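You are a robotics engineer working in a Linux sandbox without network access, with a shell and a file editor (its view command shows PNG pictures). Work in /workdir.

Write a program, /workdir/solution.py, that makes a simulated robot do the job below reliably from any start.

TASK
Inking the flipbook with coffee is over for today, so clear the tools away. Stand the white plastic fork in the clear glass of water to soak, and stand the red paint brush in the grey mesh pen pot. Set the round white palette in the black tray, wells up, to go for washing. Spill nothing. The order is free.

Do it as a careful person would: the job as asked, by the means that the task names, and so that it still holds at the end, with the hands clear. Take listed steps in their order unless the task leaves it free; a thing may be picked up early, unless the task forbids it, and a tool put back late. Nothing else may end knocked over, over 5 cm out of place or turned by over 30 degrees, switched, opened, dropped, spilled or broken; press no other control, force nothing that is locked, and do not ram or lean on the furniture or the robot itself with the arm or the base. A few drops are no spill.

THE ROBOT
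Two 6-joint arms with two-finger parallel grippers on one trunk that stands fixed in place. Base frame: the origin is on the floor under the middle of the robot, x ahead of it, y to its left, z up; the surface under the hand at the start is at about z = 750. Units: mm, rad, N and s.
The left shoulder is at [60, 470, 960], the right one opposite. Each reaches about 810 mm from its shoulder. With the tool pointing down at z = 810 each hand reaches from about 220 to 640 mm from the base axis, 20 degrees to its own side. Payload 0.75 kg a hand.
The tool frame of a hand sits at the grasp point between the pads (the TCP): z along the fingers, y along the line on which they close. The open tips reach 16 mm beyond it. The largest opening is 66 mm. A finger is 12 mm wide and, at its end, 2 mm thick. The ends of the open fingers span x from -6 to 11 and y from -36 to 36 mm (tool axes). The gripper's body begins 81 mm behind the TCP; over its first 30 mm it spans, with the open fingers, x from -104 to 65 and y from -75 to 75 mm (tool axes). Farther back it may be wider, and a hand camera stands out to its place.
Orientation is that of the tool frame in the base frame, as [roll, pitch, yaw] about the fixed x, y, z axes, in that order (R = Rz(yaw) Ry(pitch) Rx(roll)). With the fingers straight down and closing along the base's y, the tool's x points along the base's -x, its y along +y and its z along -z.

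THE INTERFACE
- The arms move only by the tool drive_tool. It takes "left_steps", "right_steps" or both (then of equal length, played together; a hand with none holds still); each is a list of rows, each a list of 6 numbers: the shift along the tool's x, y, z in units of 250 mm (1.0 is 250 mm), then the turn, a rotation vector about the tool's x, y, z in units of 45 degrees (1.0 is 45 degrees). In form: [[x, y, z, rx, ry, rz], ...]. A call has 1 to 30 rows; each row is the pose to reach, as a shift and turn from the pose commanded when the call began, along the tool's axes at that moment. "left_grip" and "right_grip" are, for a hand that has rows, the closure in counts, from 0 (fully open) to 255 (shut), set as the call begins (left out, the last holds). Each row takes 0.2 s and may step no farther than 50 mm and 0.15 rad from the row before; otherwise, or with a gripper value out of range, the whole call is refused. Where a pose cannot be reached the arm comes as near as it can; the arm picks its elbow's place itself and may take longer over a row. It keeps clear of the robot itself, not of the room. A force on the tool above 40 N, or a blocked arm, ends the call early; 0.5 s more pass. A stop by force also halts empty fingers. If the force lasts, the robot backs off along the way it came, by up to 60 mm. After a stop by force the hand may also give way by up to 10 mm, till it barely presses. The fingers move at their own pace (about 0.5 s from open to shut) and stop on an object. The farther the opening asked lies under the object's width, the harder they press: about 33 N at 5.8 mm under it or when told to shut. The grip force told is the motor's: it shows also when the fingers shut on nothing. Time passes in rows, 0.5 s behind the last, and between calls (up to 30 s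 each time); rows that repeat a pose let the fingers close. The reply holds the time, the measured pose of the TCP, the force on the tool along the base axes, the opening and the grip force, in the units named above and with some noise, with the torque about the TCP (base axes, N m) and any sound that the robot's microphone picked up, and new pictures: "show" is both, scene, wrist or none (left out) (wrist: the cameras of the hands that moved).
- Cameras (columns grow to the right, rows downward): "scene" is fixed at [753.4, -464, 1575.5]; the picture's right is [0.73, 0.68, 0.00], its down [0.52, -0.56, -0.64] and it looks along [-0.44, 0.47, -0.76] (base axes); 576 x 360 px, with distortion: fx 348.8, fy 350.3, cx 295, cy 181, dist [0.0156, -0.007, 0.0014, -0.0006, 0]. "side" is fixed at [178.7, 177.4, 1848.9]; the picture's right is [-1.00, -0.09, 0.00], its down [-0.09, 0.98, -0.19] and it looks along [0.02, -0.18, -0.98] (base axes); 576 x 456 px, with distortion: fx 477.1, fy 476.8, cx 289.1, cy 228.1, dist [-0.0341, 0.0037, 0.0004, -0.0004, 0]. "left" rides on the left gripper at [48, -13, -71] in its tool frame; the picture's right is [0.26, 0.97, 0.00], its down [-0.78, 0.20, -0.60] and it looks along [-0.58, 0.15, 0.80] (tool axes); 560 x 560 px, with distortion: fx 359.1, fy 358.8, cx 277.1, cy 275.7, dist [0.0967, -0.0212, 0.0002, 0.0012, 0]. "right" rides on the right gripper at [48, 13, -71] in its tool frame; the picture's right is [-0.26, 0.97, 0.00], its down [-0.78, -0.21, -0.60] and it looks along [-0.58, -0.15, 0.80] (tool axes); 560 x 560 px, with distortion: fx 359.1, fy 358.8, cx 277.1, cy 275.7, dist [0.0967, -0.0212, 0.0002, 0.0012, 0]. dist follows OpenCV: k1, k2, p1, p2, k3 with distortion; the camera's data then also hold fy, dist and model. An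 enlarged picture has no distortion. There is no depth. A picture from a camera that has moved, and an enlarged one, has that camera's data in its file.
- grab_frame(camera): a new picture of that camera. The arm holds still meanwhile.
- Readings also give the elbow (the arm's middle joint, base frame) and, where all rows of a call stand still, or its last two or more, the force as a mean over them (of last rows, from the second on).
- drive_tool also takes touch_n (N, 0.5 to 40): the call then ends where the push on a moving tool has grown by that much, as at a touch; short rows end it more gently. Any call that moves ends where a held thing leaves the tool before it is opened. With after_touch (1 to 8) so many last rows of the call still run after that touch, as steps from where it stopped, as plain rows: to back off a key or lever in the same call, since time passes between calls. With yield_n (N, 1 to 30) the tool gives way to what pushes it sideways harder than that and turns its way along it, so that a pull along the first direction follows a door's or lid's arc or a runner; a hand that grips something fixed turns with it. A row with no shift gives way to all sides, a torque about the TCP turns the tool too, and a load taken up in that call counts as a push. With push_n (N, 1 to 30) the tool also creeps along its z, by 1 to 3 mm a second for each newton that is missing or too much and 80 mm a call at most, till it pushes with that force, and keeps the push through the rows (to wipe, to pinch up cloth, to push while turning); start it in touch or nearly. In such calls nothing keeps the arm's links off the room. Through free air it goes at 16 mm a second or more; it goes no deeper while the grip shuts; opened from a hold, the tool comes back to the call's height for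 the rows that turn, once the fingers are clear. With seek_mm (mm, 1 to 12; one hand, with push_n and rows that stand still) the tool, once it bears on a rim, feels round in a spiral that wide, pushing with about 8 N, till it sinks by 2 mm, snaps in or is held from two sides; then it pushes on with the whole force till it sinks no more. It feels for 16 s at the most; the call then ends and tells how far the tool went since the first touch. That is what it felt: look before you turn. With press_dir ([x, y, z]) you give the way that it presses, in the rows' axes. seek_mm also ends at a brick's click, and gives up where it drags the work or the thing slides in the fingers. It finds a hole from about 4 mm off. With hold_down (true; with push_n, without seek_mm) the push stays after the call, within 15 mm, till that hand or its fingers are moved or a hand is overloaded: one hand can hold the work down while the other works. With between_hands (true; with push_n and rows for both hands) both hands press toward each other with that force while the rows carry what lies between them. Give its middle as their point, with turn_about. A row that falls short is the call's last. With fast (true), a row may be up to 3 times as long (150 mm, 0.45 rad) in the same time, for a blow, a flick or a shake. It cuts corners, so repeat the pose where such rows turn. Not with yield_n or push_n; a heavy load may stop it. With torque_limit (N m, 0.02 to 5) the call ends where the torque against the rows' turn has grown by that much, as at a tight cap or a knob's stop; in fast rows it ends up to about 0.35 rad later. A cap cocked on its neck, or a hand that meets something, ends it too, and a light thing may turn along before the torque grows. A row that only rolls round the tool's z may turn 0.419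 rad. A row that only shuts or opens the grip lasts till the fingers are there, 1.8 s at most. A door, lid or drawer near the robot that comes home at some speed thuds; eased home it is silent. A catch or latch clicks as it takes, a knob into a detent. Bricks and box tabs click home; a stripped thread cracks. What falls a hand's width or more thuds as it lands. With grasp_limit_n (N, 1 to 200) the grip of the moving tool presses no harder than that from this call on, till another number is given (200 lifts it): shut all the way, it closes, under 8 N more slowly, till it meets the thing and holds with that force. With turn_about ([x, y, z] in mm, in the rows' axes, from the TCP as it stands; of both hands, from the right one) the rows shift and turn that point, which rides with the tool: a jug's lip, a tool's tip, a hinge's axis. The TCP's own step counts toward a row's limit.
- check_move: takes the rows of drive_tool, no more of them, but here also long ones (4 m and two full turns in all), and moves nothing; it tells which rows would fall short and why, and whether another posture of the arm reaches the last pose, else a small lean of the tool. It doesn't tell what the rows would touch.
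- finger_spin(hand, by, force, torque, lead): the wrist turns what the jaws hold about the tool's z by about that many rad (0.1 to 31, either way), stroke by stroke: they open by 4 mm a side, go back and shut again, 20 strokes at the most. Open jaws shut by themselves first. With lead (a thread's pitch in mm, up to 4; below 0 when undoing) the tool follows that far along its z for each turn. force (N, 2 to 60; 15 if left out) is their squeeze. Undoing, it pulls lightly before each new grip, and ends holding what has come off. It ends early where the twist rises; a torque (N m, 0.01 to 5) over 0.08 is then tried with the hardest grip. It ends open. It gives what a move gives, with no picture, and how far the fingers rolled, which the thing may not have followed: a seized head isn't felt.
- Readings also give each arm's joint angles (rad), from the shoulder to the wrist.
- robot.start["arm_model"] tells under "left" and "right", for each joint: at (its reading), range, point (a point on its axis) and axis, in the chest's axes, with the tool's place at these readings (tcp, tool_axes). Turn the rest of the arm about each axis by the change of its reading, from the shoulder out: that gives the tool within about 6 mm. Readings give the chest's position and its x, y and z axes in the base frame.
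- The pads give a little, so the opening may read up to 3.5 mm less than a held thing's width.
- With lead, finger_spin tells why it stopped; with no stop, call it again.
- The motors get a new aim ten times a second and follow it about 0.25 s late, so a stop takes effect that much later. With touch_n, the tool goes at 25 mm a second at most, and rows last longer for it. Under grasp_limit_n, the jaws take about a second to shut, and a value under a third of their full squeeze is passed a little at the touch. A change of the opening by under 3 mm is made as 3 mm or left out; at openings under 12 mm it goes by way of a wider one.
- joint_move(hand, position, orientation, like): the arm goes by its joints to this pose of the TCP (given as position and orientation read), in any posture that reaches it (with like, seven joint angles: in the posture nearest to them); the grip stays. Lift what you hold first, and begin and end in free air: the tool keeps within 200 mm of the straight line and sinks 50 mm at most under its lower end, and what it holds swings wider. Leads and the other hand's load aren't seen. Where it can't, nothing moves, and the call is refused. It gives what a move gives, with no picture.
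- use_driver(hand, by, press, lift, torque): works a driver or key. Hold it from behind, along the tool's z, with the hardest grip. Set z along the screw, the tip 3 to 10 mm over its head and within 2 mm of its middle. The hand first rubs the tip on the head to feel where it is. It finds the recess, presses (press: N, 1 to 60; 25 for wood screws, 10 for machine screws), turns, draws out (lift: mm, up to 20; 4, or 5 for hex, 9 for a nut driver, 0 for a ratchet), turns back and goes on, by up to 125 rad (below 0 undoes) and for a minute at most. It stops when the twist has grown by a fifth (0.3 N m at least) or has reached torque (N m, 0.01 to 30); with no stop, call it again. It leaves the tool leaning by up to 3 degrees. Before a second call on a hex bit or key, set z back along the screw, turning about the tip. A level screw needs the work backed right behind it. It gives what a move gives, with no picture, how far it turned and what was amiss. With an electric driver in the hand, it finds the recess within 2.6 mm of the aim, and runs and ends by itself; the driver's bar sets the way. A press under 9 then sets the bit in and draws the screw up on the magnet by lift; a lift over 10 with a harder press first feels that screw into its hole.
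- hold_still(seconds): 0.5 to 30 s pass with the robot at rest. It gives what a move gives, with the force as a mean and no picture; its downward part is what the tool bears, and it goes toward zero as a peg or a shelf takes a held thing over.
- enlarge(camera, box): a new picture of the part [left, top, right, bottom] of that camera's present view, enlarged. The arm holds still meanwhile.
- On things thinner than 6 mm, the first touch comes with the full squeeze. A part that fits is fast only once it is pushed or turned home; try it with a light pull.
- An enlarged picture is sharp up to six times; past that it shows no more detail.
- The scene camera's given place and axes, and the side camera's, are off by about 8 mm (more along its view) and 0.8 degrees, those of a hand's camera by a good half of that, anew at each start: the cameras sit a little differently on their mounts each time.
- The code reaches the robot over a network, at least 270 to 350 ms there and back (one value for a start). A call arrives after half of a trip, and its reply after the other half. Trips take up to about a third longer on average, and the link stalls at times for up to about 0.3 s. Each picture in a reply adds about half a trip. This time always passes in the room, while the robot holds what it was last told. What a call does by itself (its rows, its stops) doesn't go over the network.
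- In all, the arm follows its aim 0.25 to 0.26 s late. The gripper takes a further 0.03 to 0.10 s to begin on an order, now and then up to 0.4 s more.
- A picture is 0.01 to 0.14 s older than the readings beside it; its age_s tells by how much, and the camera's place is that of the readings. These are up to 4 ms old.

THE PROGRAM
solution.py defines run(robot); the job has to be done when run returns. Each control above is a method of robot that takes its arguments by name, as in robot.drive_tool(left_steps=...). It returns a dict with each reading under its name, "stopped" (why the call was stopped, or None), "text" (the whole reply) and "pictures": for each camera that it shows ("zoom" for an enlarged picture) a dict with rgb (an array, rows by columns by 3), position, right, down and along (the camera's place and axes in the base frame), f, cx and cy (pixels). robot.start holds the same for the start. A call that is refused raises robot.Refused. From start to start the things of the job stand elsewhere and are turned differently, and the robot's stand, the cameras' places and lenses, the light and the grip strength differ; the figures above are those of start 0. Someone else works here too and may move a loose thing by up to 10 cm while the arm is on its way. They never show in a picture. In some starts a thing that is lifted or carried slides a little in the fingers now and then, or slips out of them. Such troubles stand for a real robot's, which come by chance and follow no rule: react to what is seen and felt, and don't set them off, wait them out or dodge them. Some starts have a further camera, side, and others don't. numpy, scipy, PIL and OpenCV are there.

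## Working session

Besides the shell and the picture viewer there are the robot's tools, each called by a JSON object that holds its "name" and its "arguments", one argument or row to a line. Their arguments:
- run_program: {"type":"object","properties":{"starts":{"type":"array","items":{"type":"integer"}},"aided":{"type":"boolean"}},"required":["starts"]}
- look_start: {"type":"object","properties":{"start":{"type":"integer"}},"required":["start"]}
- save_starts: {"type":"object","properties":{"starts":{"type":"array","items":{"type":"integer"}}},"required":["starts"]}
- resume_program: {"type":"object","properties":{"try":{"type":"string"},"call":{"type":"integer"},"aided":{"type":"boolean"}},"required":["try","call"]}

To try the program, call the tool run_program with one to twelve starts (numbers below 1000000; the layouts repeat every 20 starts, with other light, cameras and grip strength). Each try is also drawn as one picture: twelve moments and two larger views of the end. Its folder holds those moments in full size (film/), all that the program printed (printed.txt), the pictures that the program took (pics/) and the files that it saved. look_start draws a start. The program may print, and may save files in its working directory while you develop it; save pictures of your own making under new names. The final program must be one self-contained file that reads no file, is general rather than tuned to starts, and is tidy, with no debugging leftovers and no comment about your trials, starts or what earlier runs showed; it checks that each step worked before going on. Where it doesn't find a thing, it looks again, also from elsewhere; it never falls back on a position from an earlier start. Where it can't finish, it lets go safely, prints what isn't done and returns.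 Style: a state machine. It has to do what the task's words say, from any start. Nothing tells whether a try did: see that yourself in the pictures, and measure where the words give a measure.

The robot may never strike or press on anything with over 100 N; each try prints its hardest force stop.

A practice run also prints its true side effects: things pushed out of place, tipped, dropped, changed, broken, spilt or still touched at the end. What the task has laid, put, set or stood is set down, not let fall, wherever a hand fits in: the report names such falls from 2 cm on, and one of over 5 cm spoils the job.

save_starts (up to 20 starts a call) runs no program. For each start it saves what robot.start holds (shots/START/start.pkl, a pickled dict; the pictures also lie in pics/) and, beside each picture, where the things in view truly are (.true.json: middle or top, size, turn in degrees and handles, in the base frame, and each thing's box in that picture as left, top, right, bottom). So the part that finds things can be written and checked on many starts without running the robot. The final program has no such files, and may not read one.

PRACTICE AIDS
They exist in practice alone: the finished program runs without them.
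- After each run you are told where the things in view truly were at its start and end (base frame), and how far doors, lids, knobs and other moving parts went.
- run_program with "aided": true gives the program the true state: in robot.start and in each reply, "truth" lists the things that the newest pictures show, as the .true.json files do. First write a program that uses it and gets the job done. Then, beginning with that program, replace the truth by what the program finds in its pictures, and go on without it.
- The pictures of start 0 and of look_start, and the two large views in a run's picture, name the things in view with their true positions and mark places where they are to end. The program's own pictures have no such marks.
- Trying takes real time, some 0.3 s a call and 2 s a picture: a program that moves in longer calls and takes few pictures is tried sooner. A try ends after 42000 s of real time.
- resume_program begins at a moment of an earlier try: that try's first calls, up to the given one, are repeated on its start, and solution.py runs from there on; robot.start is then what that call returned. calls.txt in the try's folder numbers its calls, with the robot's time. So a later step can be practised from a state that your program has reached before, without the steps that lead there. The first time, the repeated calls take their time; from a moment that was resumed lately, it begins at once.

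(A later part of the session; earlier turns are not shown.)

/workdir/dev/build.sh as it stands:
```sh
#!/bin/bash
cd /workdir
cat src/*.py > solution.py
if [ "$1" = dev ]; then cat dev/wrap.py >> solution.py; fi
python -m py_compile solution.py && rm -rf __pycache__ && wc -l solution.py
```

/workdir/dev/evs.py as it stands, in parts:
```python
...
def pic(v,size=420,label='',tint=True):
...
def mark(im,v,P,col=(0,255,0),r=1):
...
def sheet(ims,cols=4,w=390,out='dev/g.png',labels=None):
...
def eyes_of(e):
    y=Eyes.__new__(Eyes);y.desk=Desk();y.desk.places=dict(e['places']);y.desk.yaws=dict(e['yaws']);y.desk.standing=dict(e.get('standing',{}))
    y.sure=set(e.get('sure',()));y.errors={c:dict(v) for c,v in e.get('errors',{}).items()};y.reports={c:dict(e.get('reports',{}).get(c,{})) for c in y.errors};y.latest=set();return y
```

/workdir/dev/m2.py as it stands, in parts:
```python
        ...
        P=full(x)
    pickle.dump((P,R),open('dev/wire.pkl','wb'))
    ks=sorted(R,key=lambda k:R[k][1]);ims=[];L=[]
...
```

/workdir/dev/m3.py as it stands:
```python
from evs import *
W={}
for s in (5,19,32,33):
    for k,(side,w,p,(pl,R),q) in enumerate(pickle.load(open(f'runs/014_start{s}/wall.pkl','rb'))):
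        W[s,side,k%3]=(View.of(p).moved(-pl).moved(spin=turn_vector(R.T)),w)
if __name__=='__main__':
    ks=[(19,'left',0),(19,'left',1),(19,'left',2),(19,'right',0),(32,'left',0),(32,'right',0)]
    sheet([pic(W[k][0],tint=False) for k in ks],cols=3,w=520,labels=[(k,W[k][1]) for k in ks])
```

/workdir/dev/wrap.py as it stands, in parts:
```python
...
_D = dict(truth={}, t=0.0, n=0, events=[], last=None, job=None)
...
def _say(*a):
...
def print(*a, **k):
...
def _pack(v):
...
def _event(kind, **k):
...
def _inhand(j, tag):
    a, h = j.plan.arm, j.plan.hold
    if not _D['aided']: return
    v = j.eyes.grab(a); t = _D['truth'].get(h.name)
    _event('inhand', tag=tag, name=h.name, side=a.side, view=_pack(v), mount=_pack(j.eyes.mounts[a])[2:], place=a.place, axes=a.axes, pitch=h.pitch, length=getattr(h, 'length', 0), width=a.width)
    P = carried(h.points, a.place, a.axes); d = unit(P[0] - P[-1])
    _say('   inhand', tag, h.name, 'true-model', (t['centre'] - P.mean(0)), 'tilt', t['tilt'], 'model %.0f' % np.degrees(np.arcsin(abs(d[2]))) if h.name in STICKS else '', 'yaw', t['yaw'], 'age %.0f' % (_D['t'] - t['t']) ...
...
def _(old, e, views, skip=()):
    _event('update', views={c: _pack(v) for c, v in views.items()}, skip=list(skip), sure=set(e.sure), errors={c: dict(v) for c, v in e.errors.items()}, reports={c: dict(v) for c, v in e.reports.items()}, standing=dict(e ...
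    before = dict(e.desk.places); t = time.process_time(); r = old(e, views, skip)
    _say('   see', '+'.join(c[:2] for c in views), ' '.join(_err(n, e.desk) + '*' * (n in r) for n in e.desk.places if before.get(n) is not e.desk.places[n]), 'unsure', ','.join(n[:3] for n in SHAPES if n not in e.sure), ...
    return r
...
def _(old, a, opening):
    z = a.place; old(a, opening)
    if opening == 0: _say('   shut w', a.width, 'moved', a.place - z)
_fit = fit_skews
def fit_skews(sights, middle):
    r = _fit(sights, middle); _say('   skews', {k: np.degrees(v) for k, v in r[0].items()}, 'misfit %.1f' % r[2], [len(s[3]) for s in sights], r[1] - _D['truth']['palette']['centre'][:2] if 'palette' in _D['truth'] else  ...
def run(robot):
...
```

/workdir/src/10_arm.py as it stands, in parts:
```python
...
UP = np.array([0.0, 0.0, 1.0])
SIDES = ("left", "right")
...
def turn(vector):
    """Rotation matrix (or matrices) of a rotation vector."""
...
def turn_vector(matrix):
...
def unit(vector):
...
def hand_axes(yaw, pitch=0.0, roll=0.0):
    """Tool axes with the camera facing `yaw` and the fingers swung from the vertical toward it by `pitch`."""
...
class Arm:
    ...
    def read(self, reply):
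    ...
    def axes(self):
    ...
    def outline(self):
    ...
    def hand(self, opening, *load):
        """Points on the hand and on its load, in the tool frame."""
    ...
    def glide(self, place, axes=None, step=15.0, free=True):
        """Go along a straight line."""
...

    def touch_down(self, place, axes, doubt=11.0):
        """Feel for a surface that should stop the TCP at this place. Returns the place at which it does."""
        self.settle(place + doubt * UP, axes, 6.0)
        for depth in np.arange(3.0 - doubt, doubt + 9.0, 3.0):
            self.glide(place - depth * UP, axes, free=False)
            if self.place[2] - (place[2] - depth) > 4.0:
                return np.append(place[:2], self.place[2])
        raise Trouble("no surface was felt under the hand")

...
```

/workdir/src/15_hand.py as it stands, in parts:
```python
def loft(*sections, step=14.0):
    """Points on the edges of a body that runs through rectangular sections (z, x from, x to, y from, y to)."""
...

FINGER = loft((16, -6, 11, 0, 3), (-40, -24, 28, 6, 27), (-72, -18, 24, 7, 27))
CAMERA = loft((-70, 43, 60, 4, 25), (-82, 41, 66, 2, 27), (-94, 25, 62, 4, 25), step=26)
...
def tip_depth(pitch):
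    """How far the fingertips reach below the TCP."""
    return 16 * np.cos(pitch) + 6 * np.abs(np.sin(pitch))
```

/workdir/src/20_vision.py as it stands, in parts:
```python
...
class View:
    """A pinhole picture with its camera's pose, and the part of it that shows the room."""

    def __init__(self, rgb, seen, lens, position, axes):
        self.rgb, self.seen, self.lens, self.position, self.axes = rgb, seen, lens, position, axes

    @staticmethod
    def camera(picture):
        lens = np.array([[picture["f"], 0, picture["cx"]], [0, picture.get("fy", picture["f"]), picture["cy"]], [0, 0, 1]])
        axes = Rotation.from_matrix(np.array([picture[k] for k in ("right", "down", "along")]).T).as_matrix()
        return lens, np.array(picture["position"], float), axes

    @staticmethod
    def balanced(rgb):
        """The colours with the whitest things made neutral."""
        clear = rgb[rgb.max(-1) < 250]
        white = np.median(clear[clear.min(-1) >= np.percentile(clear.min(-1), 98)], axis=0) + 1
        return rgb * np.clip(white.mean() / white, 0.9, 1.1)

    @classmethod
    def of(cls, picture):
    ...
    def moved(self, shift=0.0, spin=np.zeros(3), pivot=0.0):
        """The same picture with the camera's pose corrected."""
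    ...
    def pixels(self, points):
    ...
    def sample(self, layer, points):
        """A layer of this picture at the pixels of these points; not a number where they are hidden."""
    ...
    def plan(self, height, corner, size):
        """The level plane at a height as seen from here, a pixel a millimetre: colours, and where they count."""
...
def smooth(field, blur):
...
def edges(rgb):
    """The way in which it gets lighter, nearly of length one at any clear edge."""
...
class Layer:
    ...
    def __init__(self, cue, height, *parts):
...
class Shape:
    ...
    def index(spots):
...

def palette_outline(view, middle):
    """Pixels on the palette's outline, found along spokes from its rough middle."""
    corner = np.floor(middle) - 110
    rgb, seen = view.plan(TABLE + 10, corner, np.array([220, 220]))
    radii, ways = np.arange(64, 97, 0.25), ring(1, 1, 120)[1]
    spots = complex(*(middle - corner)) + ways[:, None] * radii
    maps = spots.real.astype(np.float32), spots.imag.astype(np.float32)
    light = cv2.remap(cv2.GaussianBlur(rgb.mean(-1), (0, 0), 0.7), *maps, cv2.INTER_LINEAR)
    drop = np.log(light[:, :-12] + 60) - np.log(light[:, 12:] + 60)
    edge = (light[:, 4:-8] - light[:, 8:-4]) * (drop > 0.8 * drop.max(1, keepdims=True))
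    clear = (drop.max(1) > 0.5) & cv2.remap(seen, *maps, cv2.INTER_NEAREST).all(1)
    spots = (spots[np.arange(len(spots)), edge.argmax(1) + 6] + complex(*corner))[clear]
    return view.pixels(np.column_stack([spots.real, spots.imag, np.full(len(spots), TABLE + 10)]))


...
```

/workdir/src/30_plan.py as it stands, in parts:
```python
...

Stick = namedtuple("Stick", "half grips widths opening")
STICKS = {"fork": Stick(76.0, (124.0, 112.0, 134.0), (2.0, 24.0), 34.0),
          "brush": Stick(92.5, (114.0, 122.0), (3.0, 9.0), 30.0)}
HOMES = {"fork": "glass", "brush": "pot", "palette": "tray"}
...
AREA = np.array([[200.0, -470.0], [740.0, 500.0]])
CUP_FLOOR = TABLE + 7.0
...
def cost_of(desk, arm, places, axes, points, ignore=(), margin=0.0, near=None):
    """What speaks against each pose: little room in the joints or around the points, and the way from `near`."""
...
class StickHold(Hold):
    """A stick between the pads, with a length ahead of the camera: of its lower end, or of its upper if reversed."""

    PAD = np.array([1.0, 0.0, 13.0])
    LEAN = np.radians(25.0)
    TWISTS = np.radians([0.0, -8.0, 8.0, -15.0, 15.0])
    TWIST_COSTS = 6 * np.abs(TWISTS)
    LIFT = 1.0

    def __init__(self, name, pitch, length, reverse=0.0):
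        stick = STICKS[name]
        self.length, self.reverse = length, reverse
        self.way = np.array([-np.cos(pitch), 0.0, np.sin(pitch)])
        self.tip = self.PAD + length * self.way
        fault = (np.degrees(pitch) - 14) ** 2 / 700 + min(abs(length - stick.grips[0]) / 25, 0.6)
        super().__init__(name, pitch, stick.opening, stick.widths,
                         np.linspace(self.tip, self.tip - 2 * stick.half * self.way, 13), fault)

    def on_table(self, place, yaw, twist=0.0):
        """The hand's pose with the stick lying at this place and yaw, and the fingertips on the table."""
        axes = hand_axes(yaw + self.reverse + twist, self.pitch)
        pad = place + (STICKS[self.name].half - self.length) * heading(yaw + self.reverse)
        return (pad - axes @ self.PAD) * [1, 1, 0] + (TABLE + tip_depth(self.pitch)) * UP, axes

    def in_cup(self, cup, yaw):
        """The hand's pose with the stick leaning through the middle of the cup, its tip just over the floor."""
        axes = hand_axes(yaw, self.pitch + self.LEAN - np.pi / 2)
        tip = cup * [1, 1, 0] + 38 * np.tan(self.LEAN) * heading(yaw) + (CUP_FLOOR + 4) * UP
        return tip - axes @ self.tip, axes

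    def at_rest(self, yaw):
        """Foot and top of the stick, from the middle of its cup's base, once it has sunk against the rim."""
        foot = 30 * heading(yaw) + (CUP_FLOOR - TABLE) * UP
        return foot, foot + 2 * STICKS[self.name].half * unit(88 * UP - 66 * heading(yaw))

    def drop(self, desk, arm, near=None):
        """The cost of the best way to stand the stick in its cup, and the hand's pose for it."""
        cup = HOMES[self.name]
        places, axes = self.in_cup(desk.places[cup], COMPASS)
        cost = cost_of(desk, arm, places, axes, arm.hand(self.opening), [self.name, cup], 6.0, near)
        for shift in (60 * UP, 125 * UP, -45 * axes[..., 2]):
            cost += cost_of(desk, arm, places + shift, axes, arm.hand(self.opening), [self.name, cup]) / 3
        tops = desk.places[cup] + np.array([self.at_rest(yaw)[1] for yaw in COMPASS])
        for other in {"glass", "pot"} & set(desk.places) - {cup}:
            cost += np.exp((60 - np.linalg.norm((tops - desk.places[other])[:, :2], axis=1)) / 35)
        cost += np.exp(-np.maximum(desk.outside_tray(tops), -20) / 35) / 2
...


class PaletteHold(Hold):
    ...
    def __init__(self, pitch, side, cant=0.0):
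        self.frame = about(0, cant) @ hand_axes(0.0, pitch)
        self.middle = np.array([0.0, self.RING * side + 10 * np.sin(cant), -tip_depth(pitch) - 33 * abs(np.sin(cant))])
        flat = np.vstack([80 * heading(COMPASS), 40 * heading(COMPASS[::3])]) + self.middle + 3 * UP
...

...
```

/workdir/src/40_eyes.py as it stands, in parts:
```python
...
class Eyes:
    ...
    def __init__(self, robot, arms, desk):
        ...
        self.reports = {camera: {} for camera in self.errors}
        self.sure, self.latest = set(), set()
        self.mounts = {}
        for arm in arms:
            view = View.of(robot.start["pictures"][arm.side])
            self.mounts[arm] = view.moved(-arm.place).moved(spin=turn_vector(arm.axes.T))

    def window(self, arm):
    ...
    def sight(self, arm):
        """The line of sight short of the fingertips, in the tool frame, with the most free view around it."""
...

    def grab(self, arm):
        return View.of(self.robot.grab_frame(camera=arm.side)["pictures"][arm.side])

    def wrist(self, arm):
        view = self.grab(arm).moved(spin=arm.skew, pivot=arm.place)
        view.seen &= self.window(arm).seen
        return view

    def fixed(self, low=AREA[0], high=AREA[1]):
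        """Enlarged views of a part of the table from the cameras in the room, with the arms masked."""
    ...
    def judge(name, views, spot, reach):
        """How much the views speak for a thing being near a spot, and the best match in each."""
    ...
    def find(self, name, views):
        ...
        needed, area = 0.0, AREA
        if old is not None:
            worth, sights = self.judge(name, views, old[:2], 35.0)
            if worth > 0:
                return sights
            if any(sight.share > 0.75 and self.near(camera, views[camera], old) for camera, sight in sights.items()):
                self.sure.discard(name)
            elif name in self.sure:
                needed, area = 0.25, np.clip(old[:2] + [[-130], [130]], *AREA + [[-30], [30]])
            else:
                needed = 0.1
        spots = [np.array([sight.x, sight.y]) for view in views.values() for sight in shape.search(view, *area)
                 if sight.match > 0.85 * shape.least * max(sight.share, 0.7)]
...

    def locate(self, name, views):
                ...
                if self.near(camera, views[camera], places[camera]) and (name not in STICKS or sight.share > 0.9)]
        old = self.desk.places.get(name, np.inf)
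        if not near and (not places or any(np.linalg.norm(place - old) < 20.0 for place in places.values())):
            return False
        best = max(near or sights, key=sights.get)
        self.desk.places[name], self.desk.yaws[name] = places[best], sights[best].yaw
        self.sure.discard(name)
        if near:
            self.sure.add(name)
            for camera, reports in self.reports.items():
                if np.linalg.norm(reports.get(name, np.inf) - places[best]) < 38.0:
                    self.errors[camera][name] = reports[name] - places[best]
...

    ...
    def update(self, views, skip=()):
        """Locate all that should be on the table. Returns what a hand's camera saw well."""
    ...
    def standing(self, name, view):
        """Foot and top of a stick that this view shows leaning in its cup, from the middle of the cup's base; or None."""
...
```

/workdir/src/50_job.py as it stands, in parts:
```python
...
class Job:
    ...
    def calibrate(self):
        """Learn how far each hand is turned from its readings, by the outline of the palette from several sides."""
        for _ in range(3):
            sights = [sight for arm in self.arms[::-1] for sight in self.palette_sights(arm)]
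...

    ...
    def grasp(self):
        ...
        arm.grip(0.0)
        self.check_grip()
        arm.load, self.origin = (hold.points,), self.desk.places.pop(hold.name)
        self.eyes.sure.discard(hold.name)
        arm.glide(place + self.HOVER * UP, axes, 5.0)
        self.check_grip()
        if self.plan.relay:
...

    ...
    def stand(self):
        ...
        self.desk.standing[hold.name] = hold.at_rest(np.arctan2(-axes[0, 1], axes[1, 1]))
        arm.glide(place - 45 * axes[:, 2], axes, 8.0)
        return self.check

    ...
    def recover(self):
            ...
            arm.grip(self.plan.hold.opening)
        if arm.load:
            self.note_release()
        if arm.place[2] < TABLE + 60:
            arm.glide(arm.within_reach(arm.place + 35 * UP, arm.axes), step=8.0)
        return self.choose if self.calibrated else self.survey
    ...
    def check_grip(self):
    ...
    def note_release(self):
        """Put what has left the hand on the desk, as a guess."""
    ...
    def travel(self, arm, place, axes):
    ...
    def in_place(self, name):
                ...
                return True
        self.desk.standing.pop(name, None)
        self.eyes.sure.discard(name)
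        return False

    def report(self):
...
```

View /workdir/dev/g.png

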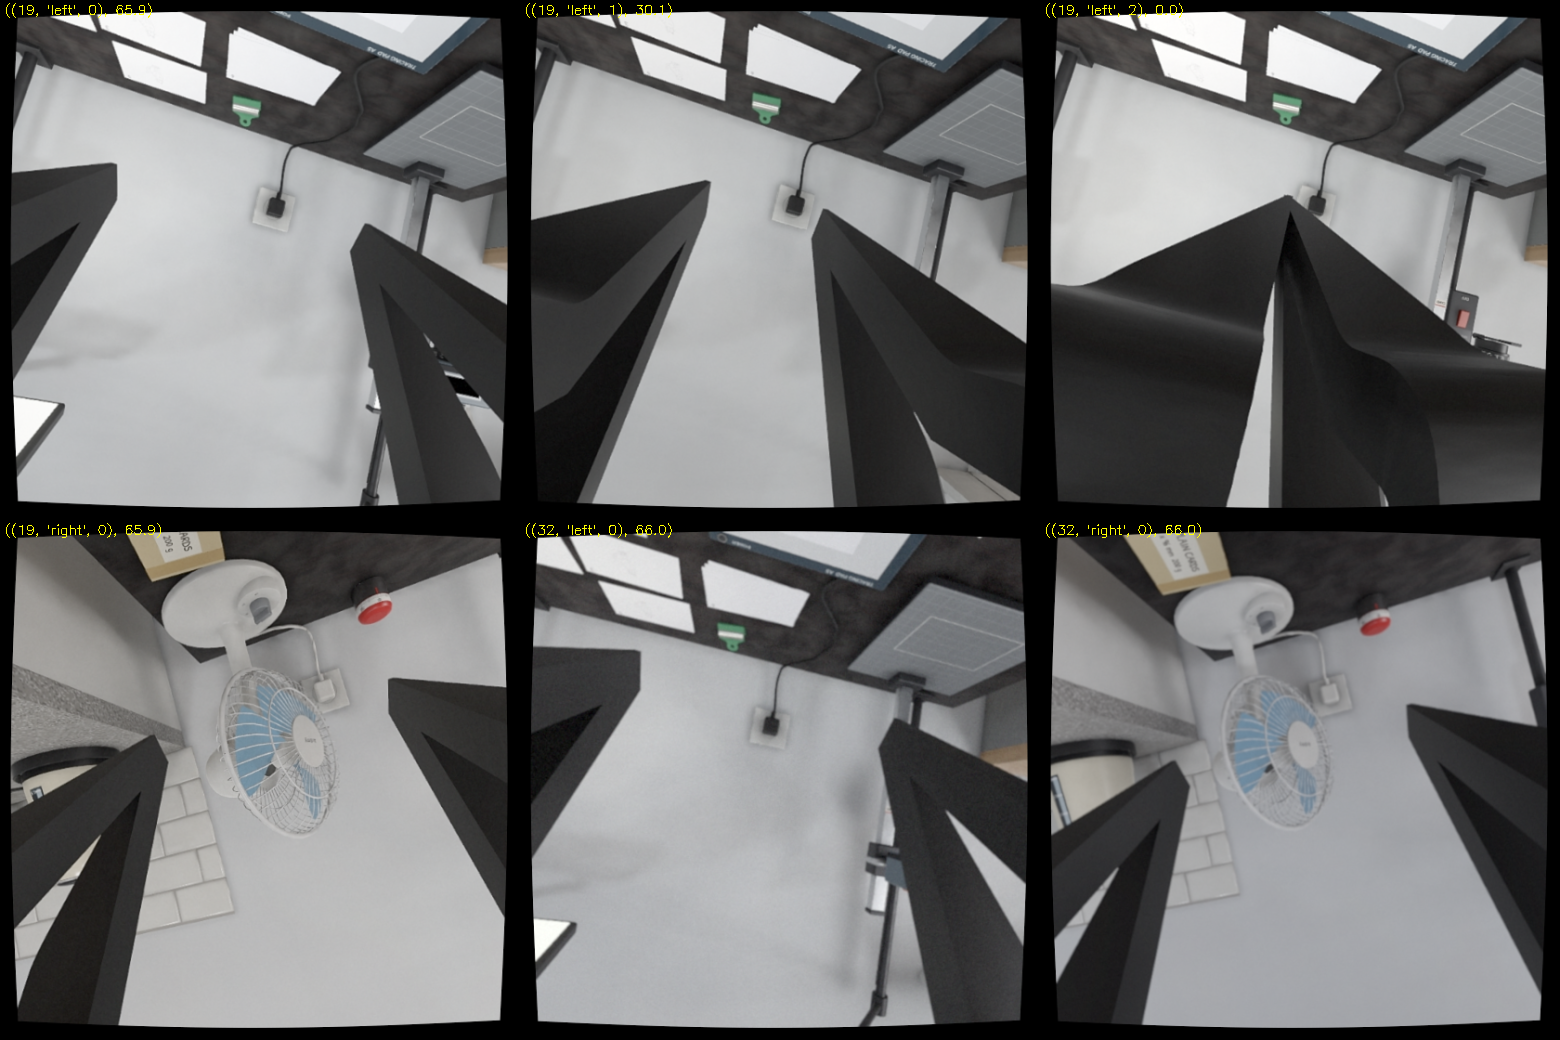

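```bash
cd /workdir && cat > dev/m4.py <<'E'
from m3 import *
keys=sorted({k[:2] for k in W})
# vertices: A0(outer tip) A1(outer base) C0(inner x- tip) C1 ; B0 (inner x+ tip) D1 (inner x+ base)
def verts(x):
    return dict(A0=[x[0],x[1],16],A1=[x[2],x[3],-20],C0=[x[4],x[5],16],C1=[x[6],x[7],-20],B0=[x[0],x[5],16],D1=[x[8],x[9],-20])
x0=np.array([8,1.5,20,14,-5,0,-17,4,20,4.])
def cam(v,p): return View(v.rgb,v.seen,v.lens,v.position+p[:3],turn(p[3:])@v.axes)
def edge_list(side,k):
    near=-1 if side=='left' else 1
    L=[('A1','A0',1,1),('A1','A0',-1,1),('C0','C1',-near,1)]
    if k<2: L+=[('C0','C1',near,1)]
    if k==0: L+=[('B0','C0',near,1)]
    if k<2: L+=[('B0','C0',-near,1)]
    if k==2: L+=[('B0','D1',near,1)]
    return L
def seg(x,a,b,m,w):
    V=verts(x);return (np.array([V[a],V[b]])+[0,w/2,0])*[1,m,1]
G_={k:np.log(cv2.GaussianBlur(v.rgb.mean(-1).astype(np.float32),(0,0),.8)+40) for k,(v,w) in W.items()}
def measure(x,P,R):
    obs=[]
    for (s,side,k),(v,w) in W.items():
        c=cam(v,P[keys.index((s,side))])
        for a,b,m,_ in edge_list(side,k):
            u=c.pixels(seg(x,a,b,m,w));d=unit(u[1]-u[0]);n=np.array([-d[1],d[0]])*m
            lo=.25 if (k==2 and a!='A1') else .1
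            for t in np.linspace(lo,.85,4 if b=='C0' else 12):
                p=u[0]+t*(u[1]-u[0]);r=np.arange(-R,R+.1,.25);q=(p+r[:,None]*n).astype(np.float32)
                if q.min()<25 or q.max()>535: continue
                g=cv2.remap(G_[s,side,k],q[None,:,0],q[None,:,1],1)[0];dg=g[4:]-g[:-4];i=dg.argmax()
                if dg[i]>.15: obs.append(((s,side,k),(a,b,m),q[i+2]))
    return obs
def res(z,obs):
    x=z[:10];P=z[10:].reshape(-1,6);out=[];C={};U={}
    for key,e,q in obs:
        if (key,e) not in U:
            if key not in C: C[key]=cam(W[key][0],P[keys.index(key[:2])])
            U[key,e]=C[key].pixels(seg(x,*e,W[key][1]))
        u=U[key,e];d=unit(u[1]-u[0]);out.append(np.arcsinh((d[0]*(q-u[0])[1]-d[1]*(q-u[0])[0])/.7)*.7)
    return np.r_[out,(P/[3,3,3,.005,.005,.005]).ravel(),(x-x0)/20,x[5]/.3]
z=np.r_[x0,np.zeros(6*len(keys))]
for R in (30,20,10,5,4):
    obs=measure(z[:10],z[10:].reshape(-1,6),R);r=least_squares(res,z,args=(obs,),x_scale='jac',max_nfev=12);z=r.x
    print(R,len(obs),np.median(abs(r.fun[:len(obs)])).round(2),z[:10])
P=z[10:].reshape(-1,6);print(np.c_[P[:,:3],np.degrees(P[:,3:])],keys)
pickle.dump((z,keys),open('dev/wire.pkl','wb'))
ims=[]
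for k in [(19,'left',0),(19,'left',1),(19,'left',2),(5,'left',0),(33,'right',1),(32,'right',2)]:
    v,w=W[k];c=cam(v,P[keys.index(k[:2])]);im=pic(v,tint=False)
    for a,b,m,_ in edge_list(*k[1:]): mark(im,c,np.linspace(*seg(z[:10],a,b,m,w),8))
    ims.append(im[100:500])
sheet(ims,cols=3,w=420)
E
python dev/m4.py
```

```text
30 962 0.45 [ 11.01   0.01  18.43  15.34   0.82   0.03 -11.03   3.02  17.84 -14.13]
20 1127 0.41 [ 10.82   0.17  18.49  14.95   0.78   0.07 -10.69   2.82  18.2  -14.89]
10 1123 0.41 [ 10.83   0.11  18.49  14.92   0.77   0.08 -10.66   2.81  18.05 -15.2 ]
5 1120 0.44 [ 10.82   0.19  18.51  14.95   0.8    0.06 -10.71   2.83  18.11 -15.15]
4 1117 0.43 [ 10.8    0.22  18.51  14.91   0.78   0.07 -10.68   2.82  18.14 -15.06]
[[ 0.29 -3.97 -0.85  0.62 -0.08  0.48]
 [ 1.12 -0.07 -2.25 -0.07 -0.11 -0.88]
 [ 0.71  4.71  7.32 -0.18  0.02 -0.01]
 [ 2.74 -4.77  0.6  -0.18  0.1  -0.37]
 [-6.76  6.37  5.47  0.53  0.09 -0.09]
 [ 5.27  2.5   6.25 -0.99  0.3   0.12]
 [-5.66  5.58  6.53  0.1  -0.08  0.33]
 [ 2.03 -2.56  5.29 -0.81 -0.1  -0.52]] [(5, 'left'), (5, 'right'), (19, 'left'), (19, 'right'), (32, 'left'), (32, 'right'), (33, 'left'), (33, 'right')]
```

View /workdir/dev/g.png

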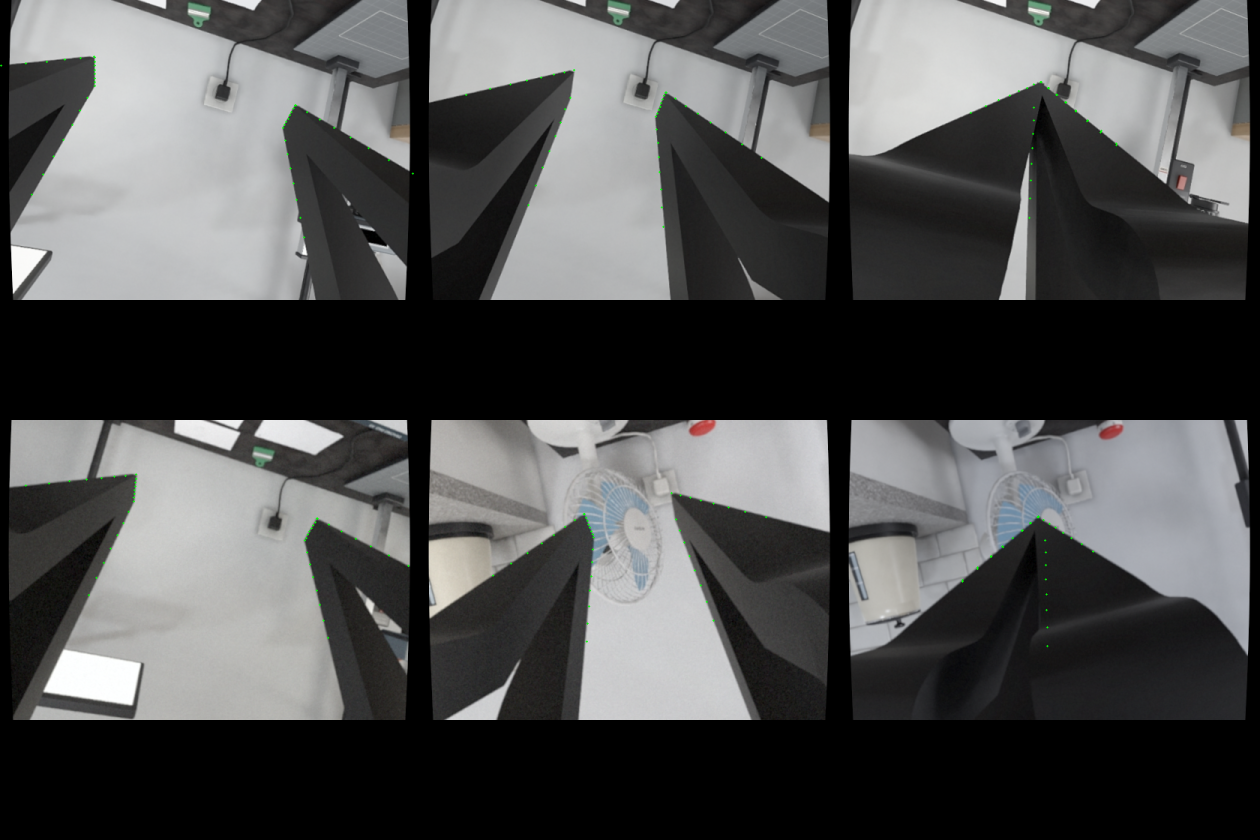

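```bash
cd /workdir
python - <<'E'
p='src/15_hand.py'; s=open(p).read()
s=s.replace('''FINGER = loft((16, -6, 11, 0, 3), (-40, -24, 28, 6, 27), (-72, -18, 24, 7, 27))''',
'''FINGER = loft((16, 0, 11, 0, 2), (-20, -11, 19, 3, 16), (-40, -22, 27, 5, 27), (-72, -18, 24, 7, 27))
FINGER_OUTLINE = np.array([(-10.7, 2.8, -20.0), (0.8, 0.0, 16.0), (10.8, 0.2, 16.0), (18.5, 14.9, -20.0)])''')
s=s.replace("return 16 * np.cos(pitch) + 6 * np.abs(np.sin(pitch))","return 16 * np.cos(pitch) + 11 * max(np.sin(pitch), 0.0)")
open(p,'w').write(s)

p='src/20_vision.py'; s=open(p).read()
s=s.replace('''def palette_outline(view, middle):''','''def fit_mount(view, opening):
    """How far a hand's camera truly sits from its given place, by the dark fingers before something light.

    The view is in the tool frame. Returns the shift and the match of the fingers' outline.
    """
    corners = FINGER_OUTLINE + [0, opening / 2, 0]
    chain = np.vstack([np.linspace(a, b, count + 2)[1:-1] for a, b, count in zip(corners, corners[1:], (14, 6, 14))])
    ways = np.repeat(unit(np.diff(corners, axis=0)), (14, 6, 14), axis=0)
    points, ways = np.vstack([chain, chain * [1, -1, 1]]), np.vstack([ways, ways * [-1, 1, -1]])
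    outward = unit(view.pixels(points + ways) - view.pixels(points)) @ [-1j, 1]
    shift, field = np.zeros(3), edges(view.rgb) * cv2.erode(view.seen, np.ones((9, 9), np.uint8))
    for blur, step, count in ((2.5, 1.0, 13), (0.8, 0.25, 6)):
        shifts = shift + step * (np.array(list(np.ndindex(*[2 * count + 1] * 3))) - count)
        found = np.nan_to_num(view.sample(smooth(field, blur), points - shifts[:, None]))
        matches = (found * outward.conj()).real.mean(1)
        shift = shifts[matches.argmax()]
    return shift, matches.max()


def palette_outline(view, middle):''')
open(p,'w').write(s)

p='src/30_plan.py'; s=open(p).read()
s=s.replace('''Stick = namedtuple("Stick", "half grips widths opening")
STICKS = {"fork": Stick(76.0, (124.0, 112.0, 134.0), (2.0, 24.0), 34.0),
          "brush": Stick(92.5, (114.0, 122.0), (3.0, 9.0), 30.0)}''','''Stick = namedtuple("Stick", "half grips widths opening")
STICKS = {"fork": Stick(76.0, (124.0, 114.0, 134.0), (7.0, 16.0), 34.0),
          "brush": Stick(92.5, (116.0, 124.0), (4.4, 9.0), 30.0)}''')
s=s.replace('''    PAD = np.array([1.0, 0.0, 13.0])
''','')
s=s.replace('''    TWIST_COSTS = 6 * np.abs(TWISTS)
    LIFT = 1.0''','''    TWIST_COSTS = 6 * np.abs(TWISTS)
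    LIFT = 0.0''')
s=s.replace('''        self.tip = self.PAD + length * self.way
''','''        self.pad = np.array([6.0, 0.0, (tip_depth(pitch) - 3.5 - 6 * np.sin(pitch)) / np.cos(pitch)])
        self.tip = self.pad + length * self.way
''')
s=s.replace('''        super().__init__(name, pitch, stick.opening, stick.widths,
                         np.linspace(self.tip, self.tip - 2 * stick.half * self.way, 13), fault)''','''        widths = stick.widths if length in stick.grips and not reverse else (2.0, 24.0)
        super().__init__(name, pitch, stick.opening, widths, np.linspace(self.tip, self.tip - 2 * stick.half * self.way, 13), fault)''')
s=s.replace("(pad - axes @ self.PAD)","(pad - axes @ self.pad)")
s=s.replace('''        cost = cost_of(desk, arm, places, axes, arm.hand(self.opening), [self.name, cup], 6.0, near)
        for shift in (60 * UP, 125 * UP, -45 * axes[..., 2]):
            cost += cost_of(desk, arm, places + shift, axes, arm.hand(self.opening), [self.name, cup]) / 3''','''        cost = cost_of(desk, arm, places, axes, arm.hand(self.opening), [self.name], 3.0, near)
        for shift in (60 * UP, 125 * UP, self.way_out(axes)):
            cost += cost_of(desk, arm, places + shift, axes, arm.hand(self.opening), [self.name]) / 3''')
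s=s.replace('''    def at_rest(self, yaw):''','''    @staticmethod
    def way_out(axes):
        """The move that takes the open fingers off a stick in its cup."""
        return 12 * UP - 45 * axes[..., 2]

    def at_rest(self, yaw):''')
s=s.replace("(CUP_FLOOR + 4) * UP","(CUP_FLOOR + 6) * UP")
s=s.replace('''        self.middle = np.array([0.0, self.RING * side + 10 * np.sin(cant), -tip_depth(pitch) - 33 * abs(np.sin(cant))])''',
'''        self.middle = np.array([12 * np.sin(pitch) - 5 * np.cos(pitch), self.RING * side + 10 * np.sin(cant),
                                -tip_depth(pitch) - 33 * abs(np.sin(cant))])''')
open(p,'w').write(s)

p='src/40_eyes.py'; s=open(p).read()
s=s.replace('''        self.sure, self.latest = set(), set()
        self.mounts = {}
        for arm in arms:
            view = View.of(robot.start["pictures"][arm.side])
            self.mounts[arm] = view.moved(-arm.place).moved(spin=turn_vector(arm.axes.T))
''','''        self.sure, self.lost, self.latest = set(), set(), set()
        self.mounts = {arm: View.of(robot.start["pictures"][arm.side]).moved(-arm.place).moved(spin=turn_vector(arm.axes.T))
                       for arm in arms}

    def in_hand(self, arm):
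        """A new view from a hand, in its tool frame."""
        view, mount = View.of(self.robot.grab_frame(camera=arm.side)["pictures"][arm.side]), self.mounts[arm]
        return View(view.rgb, view.seen, view.lens, mount.position, mount.axes)

    def set_mount(self, arm):
        """Correct the place of a hand's camera by the fingers in its picture. Returns whether they were clear enough."""
        shift, match = fit_mount(self.in_hand(arm), arm.width)
        if match > 0.5:
            self.mounts[arm] = self.mounts[arm].moved(shift)
        return match > 0.5
''')
s=s.replace('''    def grab(self, arm):
        return View.of(self.robot.grab_frame(camera=arm.side)["pictures"][arm.side])

    def wrist(self, arm):
        view = self.grab(arm).moved(spin=arm.skew, pivot=arm.place)
''','''    def wrist(self, arm):
        view = self.in_hand(arm).moved(arm.place, turn_vector(arm.axes))
''')
s=s.replace('''            worth, sights = self.judge(name, views, old[:2], 35.0)
            if worth > 0:
                return sights
            if any(sight.share > 0.75 and self.near(camera, views[camera], old) for camera, sight in sights.items()):
                self.sure.discard(name)
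            elif name in self.sure:
                needed, area = 0.25, np.clip(old[:2] + [[-130], [130]], *AREA + [[-30], [30]])
            else:
                needed = 0.1
''','''            worth, sights = self.judge(name, views, old[:2], 80.0 if name == "brush" else 35.0)
            if worth > 0:
                return sights
            if any(sight.share > 0.75 and self.near(camera, views[camera], old) for camera, sight in sights.items()):
                self.sure.discard(name)
                self.lost.add(name)
            if name not in self.lost:
                needed, area = 0.25, np.clip(old[:2] + [[-130], [130]], *AREA + [[-30], [30]])
''')
s=s.replace('''        old = self.desk.places.get(name, np.inf)
        if not near and (not places or any(np.linalg.norm(place - old) < 20.0 for place in places.values())):
            return False
        best = max(near or sights, key=sights.get)
''','''        old = self.desk.places.get(name)
        rough = [camera for camera in sights if camera not in SIDES or old is None or name in self.lost]
        if not near and (not rough or old is not None and any(np.linalg.norm(place - old) < 20.0 for place in places.values())):
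            return False
        best = max(near or rough, key=sights.get)
''')
s=s.replace('''            self.sure.add(name)
            for camera, reports''','''            self.sure.add(name)
            self.lost.discard(name)
            for camera, reports''')
open(p,'w').write(s)

p='src/50_job.py'; s=open(p).read()
s=s.replace('''        """Learn how far each hand is turned from its readings, by the outline of the palette from several sides."""
''','''        """Learn where each hand's camera sits, and by the palette's outline how far the hand is turned from its readings."""
        for arm in self.arms:
            for yaw in (0.0, -0.4, 0.4):
                self.travel(arm, np.array([310.0, 0.9 * arm.kin.shoulder[1], 1080.0]), hand_axes(yaw, np.radians(50)))
                if self.eyes.set_mount(arm):
                    break
''')
s=s.replace("arm.glide(place - 45 * axes[:, 2], axes, 8.0)","arm.glide(place + hold.way_out(axes), axes, 8.0)")
s=s.replace('''        self.desk.standing.pop(name, None)
        self.eyes.sure.discard(name)
''','''        self.desk.standing.pop(name, None)
        self.eyes.sure.discard(name)
        self.eyes.lost.add(name)
''')
s=s.replace('''        if arm.load:
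            self.note_release()
        if arm.place''','''        if arm.load:
            self.note_release()
            self.eyes.lost.add(self.plan.hold.name)
        if arm.place''')
s=s.replace('''                self.check_grip()
                self.goal = place, axes
                return self.stand''','''                self.check_grip()
                self.eyes.update(self.eyes.fixed(before[:2] - 160, before[:2] + 160), [hold.name])
                if cup in self.eyes.sure:
                    self.goal = place, axes
                    return self.stand''')
open(p,'w').write(s)

p='src/10_arm.py'; s=open(p).read()
s=s.replace("def touch_down(self, place, axes, doubt=11.0):","def touch_down(self, place, axes, doubt=14.0):")
s=s.replace("np.arange(3.0 - doubt, doubt + 9.0, 3.0)","np.arange(6.0 - doubt, doubt + 9.0, 3.0)")
open(p,'w').write(s)

p='dev/wrap.py'; s=open(p).read()
s=s.replace("v = j.eyes.grab(a);","v = j.eyes.in_hand(a);")
s=s.replace("""    _event('inhand', tag=tag, name=h.name, side=a.side, view=_pack(v), mount=_pack(j.eyes.mounts[a])[2:],""","""    _event('inhand', tag=tag, name=h.name, side=a.side, view=_pack(v), points=h.points, skew=a.skew, q=a.q,""")
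s=s.replace("""    _event('update', views=""","""    _event('update', arms={a.side: (a.place, a.axes, a.skew, a.q, bool(a.load)) for a in e.arms}, lost=set(e.lost), views=""")
s=s.replace("""_fit = fit_skews""","""_fm = fit_mount
def fit_mount(view, opening):
    r = _fm(view, opening); _say('   mount', r[0], '%.2f' % r[1]); return r
_fit = fit_skews""")
s=s.replace("""    r = _fit(sights, middle);""","""    _event('calib', sights=[(s[0], _pack(s[1]), s[2], s[3]) for s in sights]); r = _fit(sights, middle);""")
s=s.replace("""    if opening == 0: _say('   shut w', a.width, 'moved', a.place - z)""","""    if opening == 0: _say('   shut w', a.width); _inhand(_D['job'], 'shut')""")
open(p,'w').write(s)
p='dev/evs.py'; s=open(p).read()
s=s.replace("y.latest=set();","y.latest=set();y.lost=set(e.get('lost',()));")
open(p,'w').write(s)
E
cat > dev/m5.py <<'E'
from m3 import *
for k,(v,w) in W.items():
    if k[2]==0: t=time.time();print(k,fit_mount(v,w),'%.1f'%(time.time()-t))
E
python dev/m5.py; cat dev/pl1.py | head -50
```

```text
(5, 'left', 0) (array([ 0.  , -5.5 , -0.75]), np.float64(0.8870977354834156)) 0.2
(5, 'right', 0) (array([ 0.5 ,  1.25, -1.25]), np.float64(0.7110915248075361)) 0.1
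(19, 'left', 0) (array([0.75, 5.  , 7.  ]), np.float64(0.849433066189327)) 0.1
(19, 'right', 0) (array([ 3. , -4. ,  0.5]), np.float64(0.8224568494760298)) 0.1
(32, 'left', 0) (array([-6.75,  5.75,  5.75]), np.float64(0.789243211856986)) 0.1
(32, 'right', 0) (array([5.5, 3.5, 7. ]), np.float64(0.8478232436660256)) 0.1
(33, 'left', 0) (array([-5.75,  5.  ,  5.75]), np.float64(0.7957386404146782)) 0.1
(33, 'right', 0) (array([ 1.75, -1.  ,  5.5 ]), np.float64(0.8864174412070503)) 0.1
from lib import *
g=load('10_','15_','20_','30_'); globals().update(g)
np.set_printoptions(precision=0,suppress=True,linewidth=200)
class Rb: pass
def world(s):
    r=Rb();r.start=pickle.load(open(f'shots/{s}/start.pkl','rb'));arms=[Arm(r,k) for k in SIDES]
    for a in arms: put(a,np.array([260,-470*a.kin.sign,1080.]),hand_axes(0.))
    T=truth(s);d=Desk()
    T['jug']=dict(centre=[T['tray']['centre'][0]+190-6,T['tray']['centre'][1]-470+14,0],yaw=-65)
    for n,t in T.items(): d.places[n]=np.array([*t['centre'][:2],750.]);d.yaws[n]=0. if n=='palette' else np.radians(t['yaw']+180*(n=='fork')+90*(n=='tray'))
    return d,arms
def put(a,p,R): a.read_pose=(p,R);a.q=a.solve(p,R)[0]
def yaw_of(R): return np.arctan2(-R[0,1],R[1,1])
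def play(d,arms):
    todo=['palette','fork','brush'];line=''
    for k in range(6):
        if not todo: break
        plans={n:plan_job(d,arms,n) for n in todo}
        n=min(todo,key=lambda n:plans[n].cost-1.5*(n=='palette'));p=plans[n];h=p.hold
        if h is None: line+=' | FAIL %s'%todo;break
        pl,ax=h.at_thing(d,p.twist);put(p.arm,pl,ax);cl=d.clearance(p.arm.body(p.arm.q,p.arm.hand(h.opening)),[n])
        c,(p2,a2)=set_aside(d,p.arm,h,*onward_costs(d,arms,n,d.places[n]),p.arm.q) if p.relay else h.drop(d,p.arm,p.arm.q)
        old=d.places.pop(n)
        up,ac,dn=route(d,p.arm,p2+(125 if n!='palette' and not p.relay else 15)*UP,a2,n=='palette')
        P=np.vstack([up,ac,dn]);room=np.minimum(P-p.arm.kin.low,p.arm.kin.high-P).min()
        line+=' | %s%s %.1f %s p%.0f cl%.0f y%.0f>%.0f z%.0f'%(n[0],'R'*p.relay,p.cost,p.arm.side[0],np.degrees(h.pitch),cl,np.degrees(yaw_of(ax)),np.degrees(yaw_of(a2)),p.arm.pose(ac)[0][:,2].max())
        if n!='palette' and h.length!=STICKS[n].grips[0]: line+=' L%.0f'%h.length
        if room<0 or np.abs(np.diff(P,axis=0)).max()>.3: line+=' !room%.2f j%.2f'%(room,np.abs(np.diff(P,axis=0)).max())
        mid=carried(h.points,p2,a2).mean(0)*[1,1,0]+750*UP
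        if p.relay:
            d.places[n]=mid;line+=' to%s'%mid[:2]
            if n!='palette': d.yaws[n]=yaw_of(a2)-h.reverse
        else:
            todo.remove(n)
            if n=='palette': d.places[n]=mid
            else: d.standing[n]=h.at_rest(yaw_of(a2))
    return line
if __name__=='__main__':
  for s in range(20):
    d,arms=world(s);t=time.time()
    print('%2d'%s,play(d,arms),'%.1fs'%(time.time()-t))
```

```bash
cd /workdir && python dev/pl1.py
```

```text
 0  | f 0.8 r p12 cl21 y86>-160 z1004 | b 2.9 r p12 cl5 y-81>-30 z1004 L124 | pR 4.7 r p-28 cl39 y-110>-90 z804 to[494. -22.] | p 1.6 l p30 cl27 y-50>-120 z869 6.0s
 1  | p 2.9 r p37 cl34 y60>70 z869 | f 2.0 r p4 cl16 y-79>-50 z1010 L134 | b 2.4 r p12 cl9 y-0>-30 z1004 L124 0.5s
 2  | p 2.2 l p37 cl26 y-50>-70 z869 | b 1.1 r p20 cl42 y89>130 z1006 L124 | f 1.4 l p4 cl20 y-89>-140 z1001 0.5s
 3  | f 0.8 r p12 cl36 y84>-160 z1004 | b 1.7 r p4 cl17 y-114>-50 z1001 L124 | p 3.9 l p30 cl8 y-10>50 z913 0.7s
 4  | f 1.6 r p12 cl9 y90>180 z1004 | b 2.2 r p20 cl10 y-90>-30 z1006 L124 | pR 5.3 r p-20 cl28 y180>-170 z805 to[522. -22.] | p 2.5 l p-28 cl13 y80>-40 z864 4.5s
 5  | p 1.1 l p22 cl26 y-80>-80 z869 | f 1.4 l p-4 cl19 y-70>-140 z999 | b 2.0 r p4 cl27 y-63>-40 z1001 L124 0.8s
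 6  | p 2.4 l p37 cl20 y-60>-70 z869 | b 2.1 r p-4 cl37 y-102>-30 z999 L124 | f 3.3 r p28 cl32 y86>-70 z1018 L134 0.4s
 7  | b 1.2 r p12 cl34 y-83>-20 z1004 L124 | f 3.0 r p36 cl14 y93>-170 z1020 L134 | pR 4.2 r p30 cl48 y70>110 z809 to[494. -50.] | p 1.5 l p-28 cl35 y160>-140 z864 5.6s
 8  | p 2.1 l p30 cl23 y-70>-90 z869 | b 1.2 r p20 cl32 y172>150 z1006 L124 | f 1.2 l p4 cl26 y-79>30 z1001 0.5s
 9  | p 2.0 l p30 cl21 y-50>100 z869 | f 1.3 l p12 cl11 y-87>180 z1004 | b 1.9 r p-4 cl25 y-127>-40 z999 L124 0.5s
10  | b 2.1 r p4 cl12 y-89>-50 z1001 L124 | f 4.7 l p28 cl4 y-93>150 z1018 L134 | pR 6.9 r p30 cl30 y70>-20 z929 to[ 270. -106.] | p 0.7 l p0 cl27 y-170>-110 z886 4.7s
11  | p 2.0 l p30 cl30 y-60>-90 z869 | f 1.4 l p4 cl16 y-91>50 z1001 | b 1.7 r p28 cl23 y8>110 z1009 L124 0.5s
12  | f 0.5 r p20 cl54 y86>170 z1006 | b 1.1 r p12 cl70 y-72>-30 z1004 L124 | pR 5.1 r p-28 cl70 y-110>-50 z904 to[466. -22.] | p 1.0 l p-12 cl27 y70>120 z866 4.3s
13  | b 1.5 r p12 cl22 y180>140 z1004 L124 | f 1.5 l p12 cl13 y-59>150 z1004 | pR 5.2 r p37 cl35 y10>70 z809 to[466. -22.] | p 1.0 l p-12 cl30 y80>70 z866 4.2s
14  | f 1.3 r p12 cl16 y95>-30 z1013 L134 | pR 4.0 r p-28 cl43 y-110>-60 z804 to[438. -22.] | p 0.8 l p-12 cl29 y80>70 z866 | b 2.9 r p28 cl11 y-97>-10 z1009 L124 3.1s
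15  | p 1.6 l p30 cl42 y-70>-90 z869 | f 1.2 l p4 cl17 y38>20 z1001 | b 1.3 r p12 cl30 y-102>-30 z1004 L124 0.6s
16  | p 1.9 l p37 cl38 y-60>-70 z869 | f 1.8 l p-4 cl52 y84>10 z999 | b 1.9 r p4 cl58 y-128>-80 z1001 L124 0.6s
17  | p 1.5 r p-20 cl57 y-120>-80 z865 | f 0.8 r p20 cl22 y88>160 z1006 | b 1.4 r p20 cl26 y-91>-30 z1006 L124 0.6s
18  | p 1.0 l p22 cl38 y-60>-80 z869 | b 1.8 r p4 cl46 y174>-40 z1001 L124 | fR 6.4 l p24 cl8 y-58>-140 z889 L45 to[326. 202.] | f 0.7 l p20 cl28 y40>80 z1006 2.8s
19  | p 2.0 l p30 cl29 y-60>-90 z869 | b 1.4 r p12 cl19 y-91>-30 z1004 L124 | f 1.5 r p12 cl11 y87>-160 z1004 0.7s
```

```bash
cd /workdir && dev/build.sh dev && cat > dev/lg.sh <<'E'
#!/bin/bash
# usage: lg.sh RUN [pattern]
for d in /workdir/runs/$1*; do echo "== $(basename $d)"; grep -E "${2:-mount|skews|pin |touch|shut w|inhand (carry|stand|set|lay)|TRUTH|GRASP|END|!!|STOP}" $d/log.txt | grep -v "is in the" | sed -e 's/ #[0-9]* */ /' -e 's/true-model//' -e 's/array//g' -e 's/  */ /g' -e 's/relay False//' -e 's/age 0//' -e 's/; the commanded pose is now the measured one//' | cut -c1-${3:-130}; done
E
chmod +x dev/lg.sh
```

```text
1497 solution.py
```

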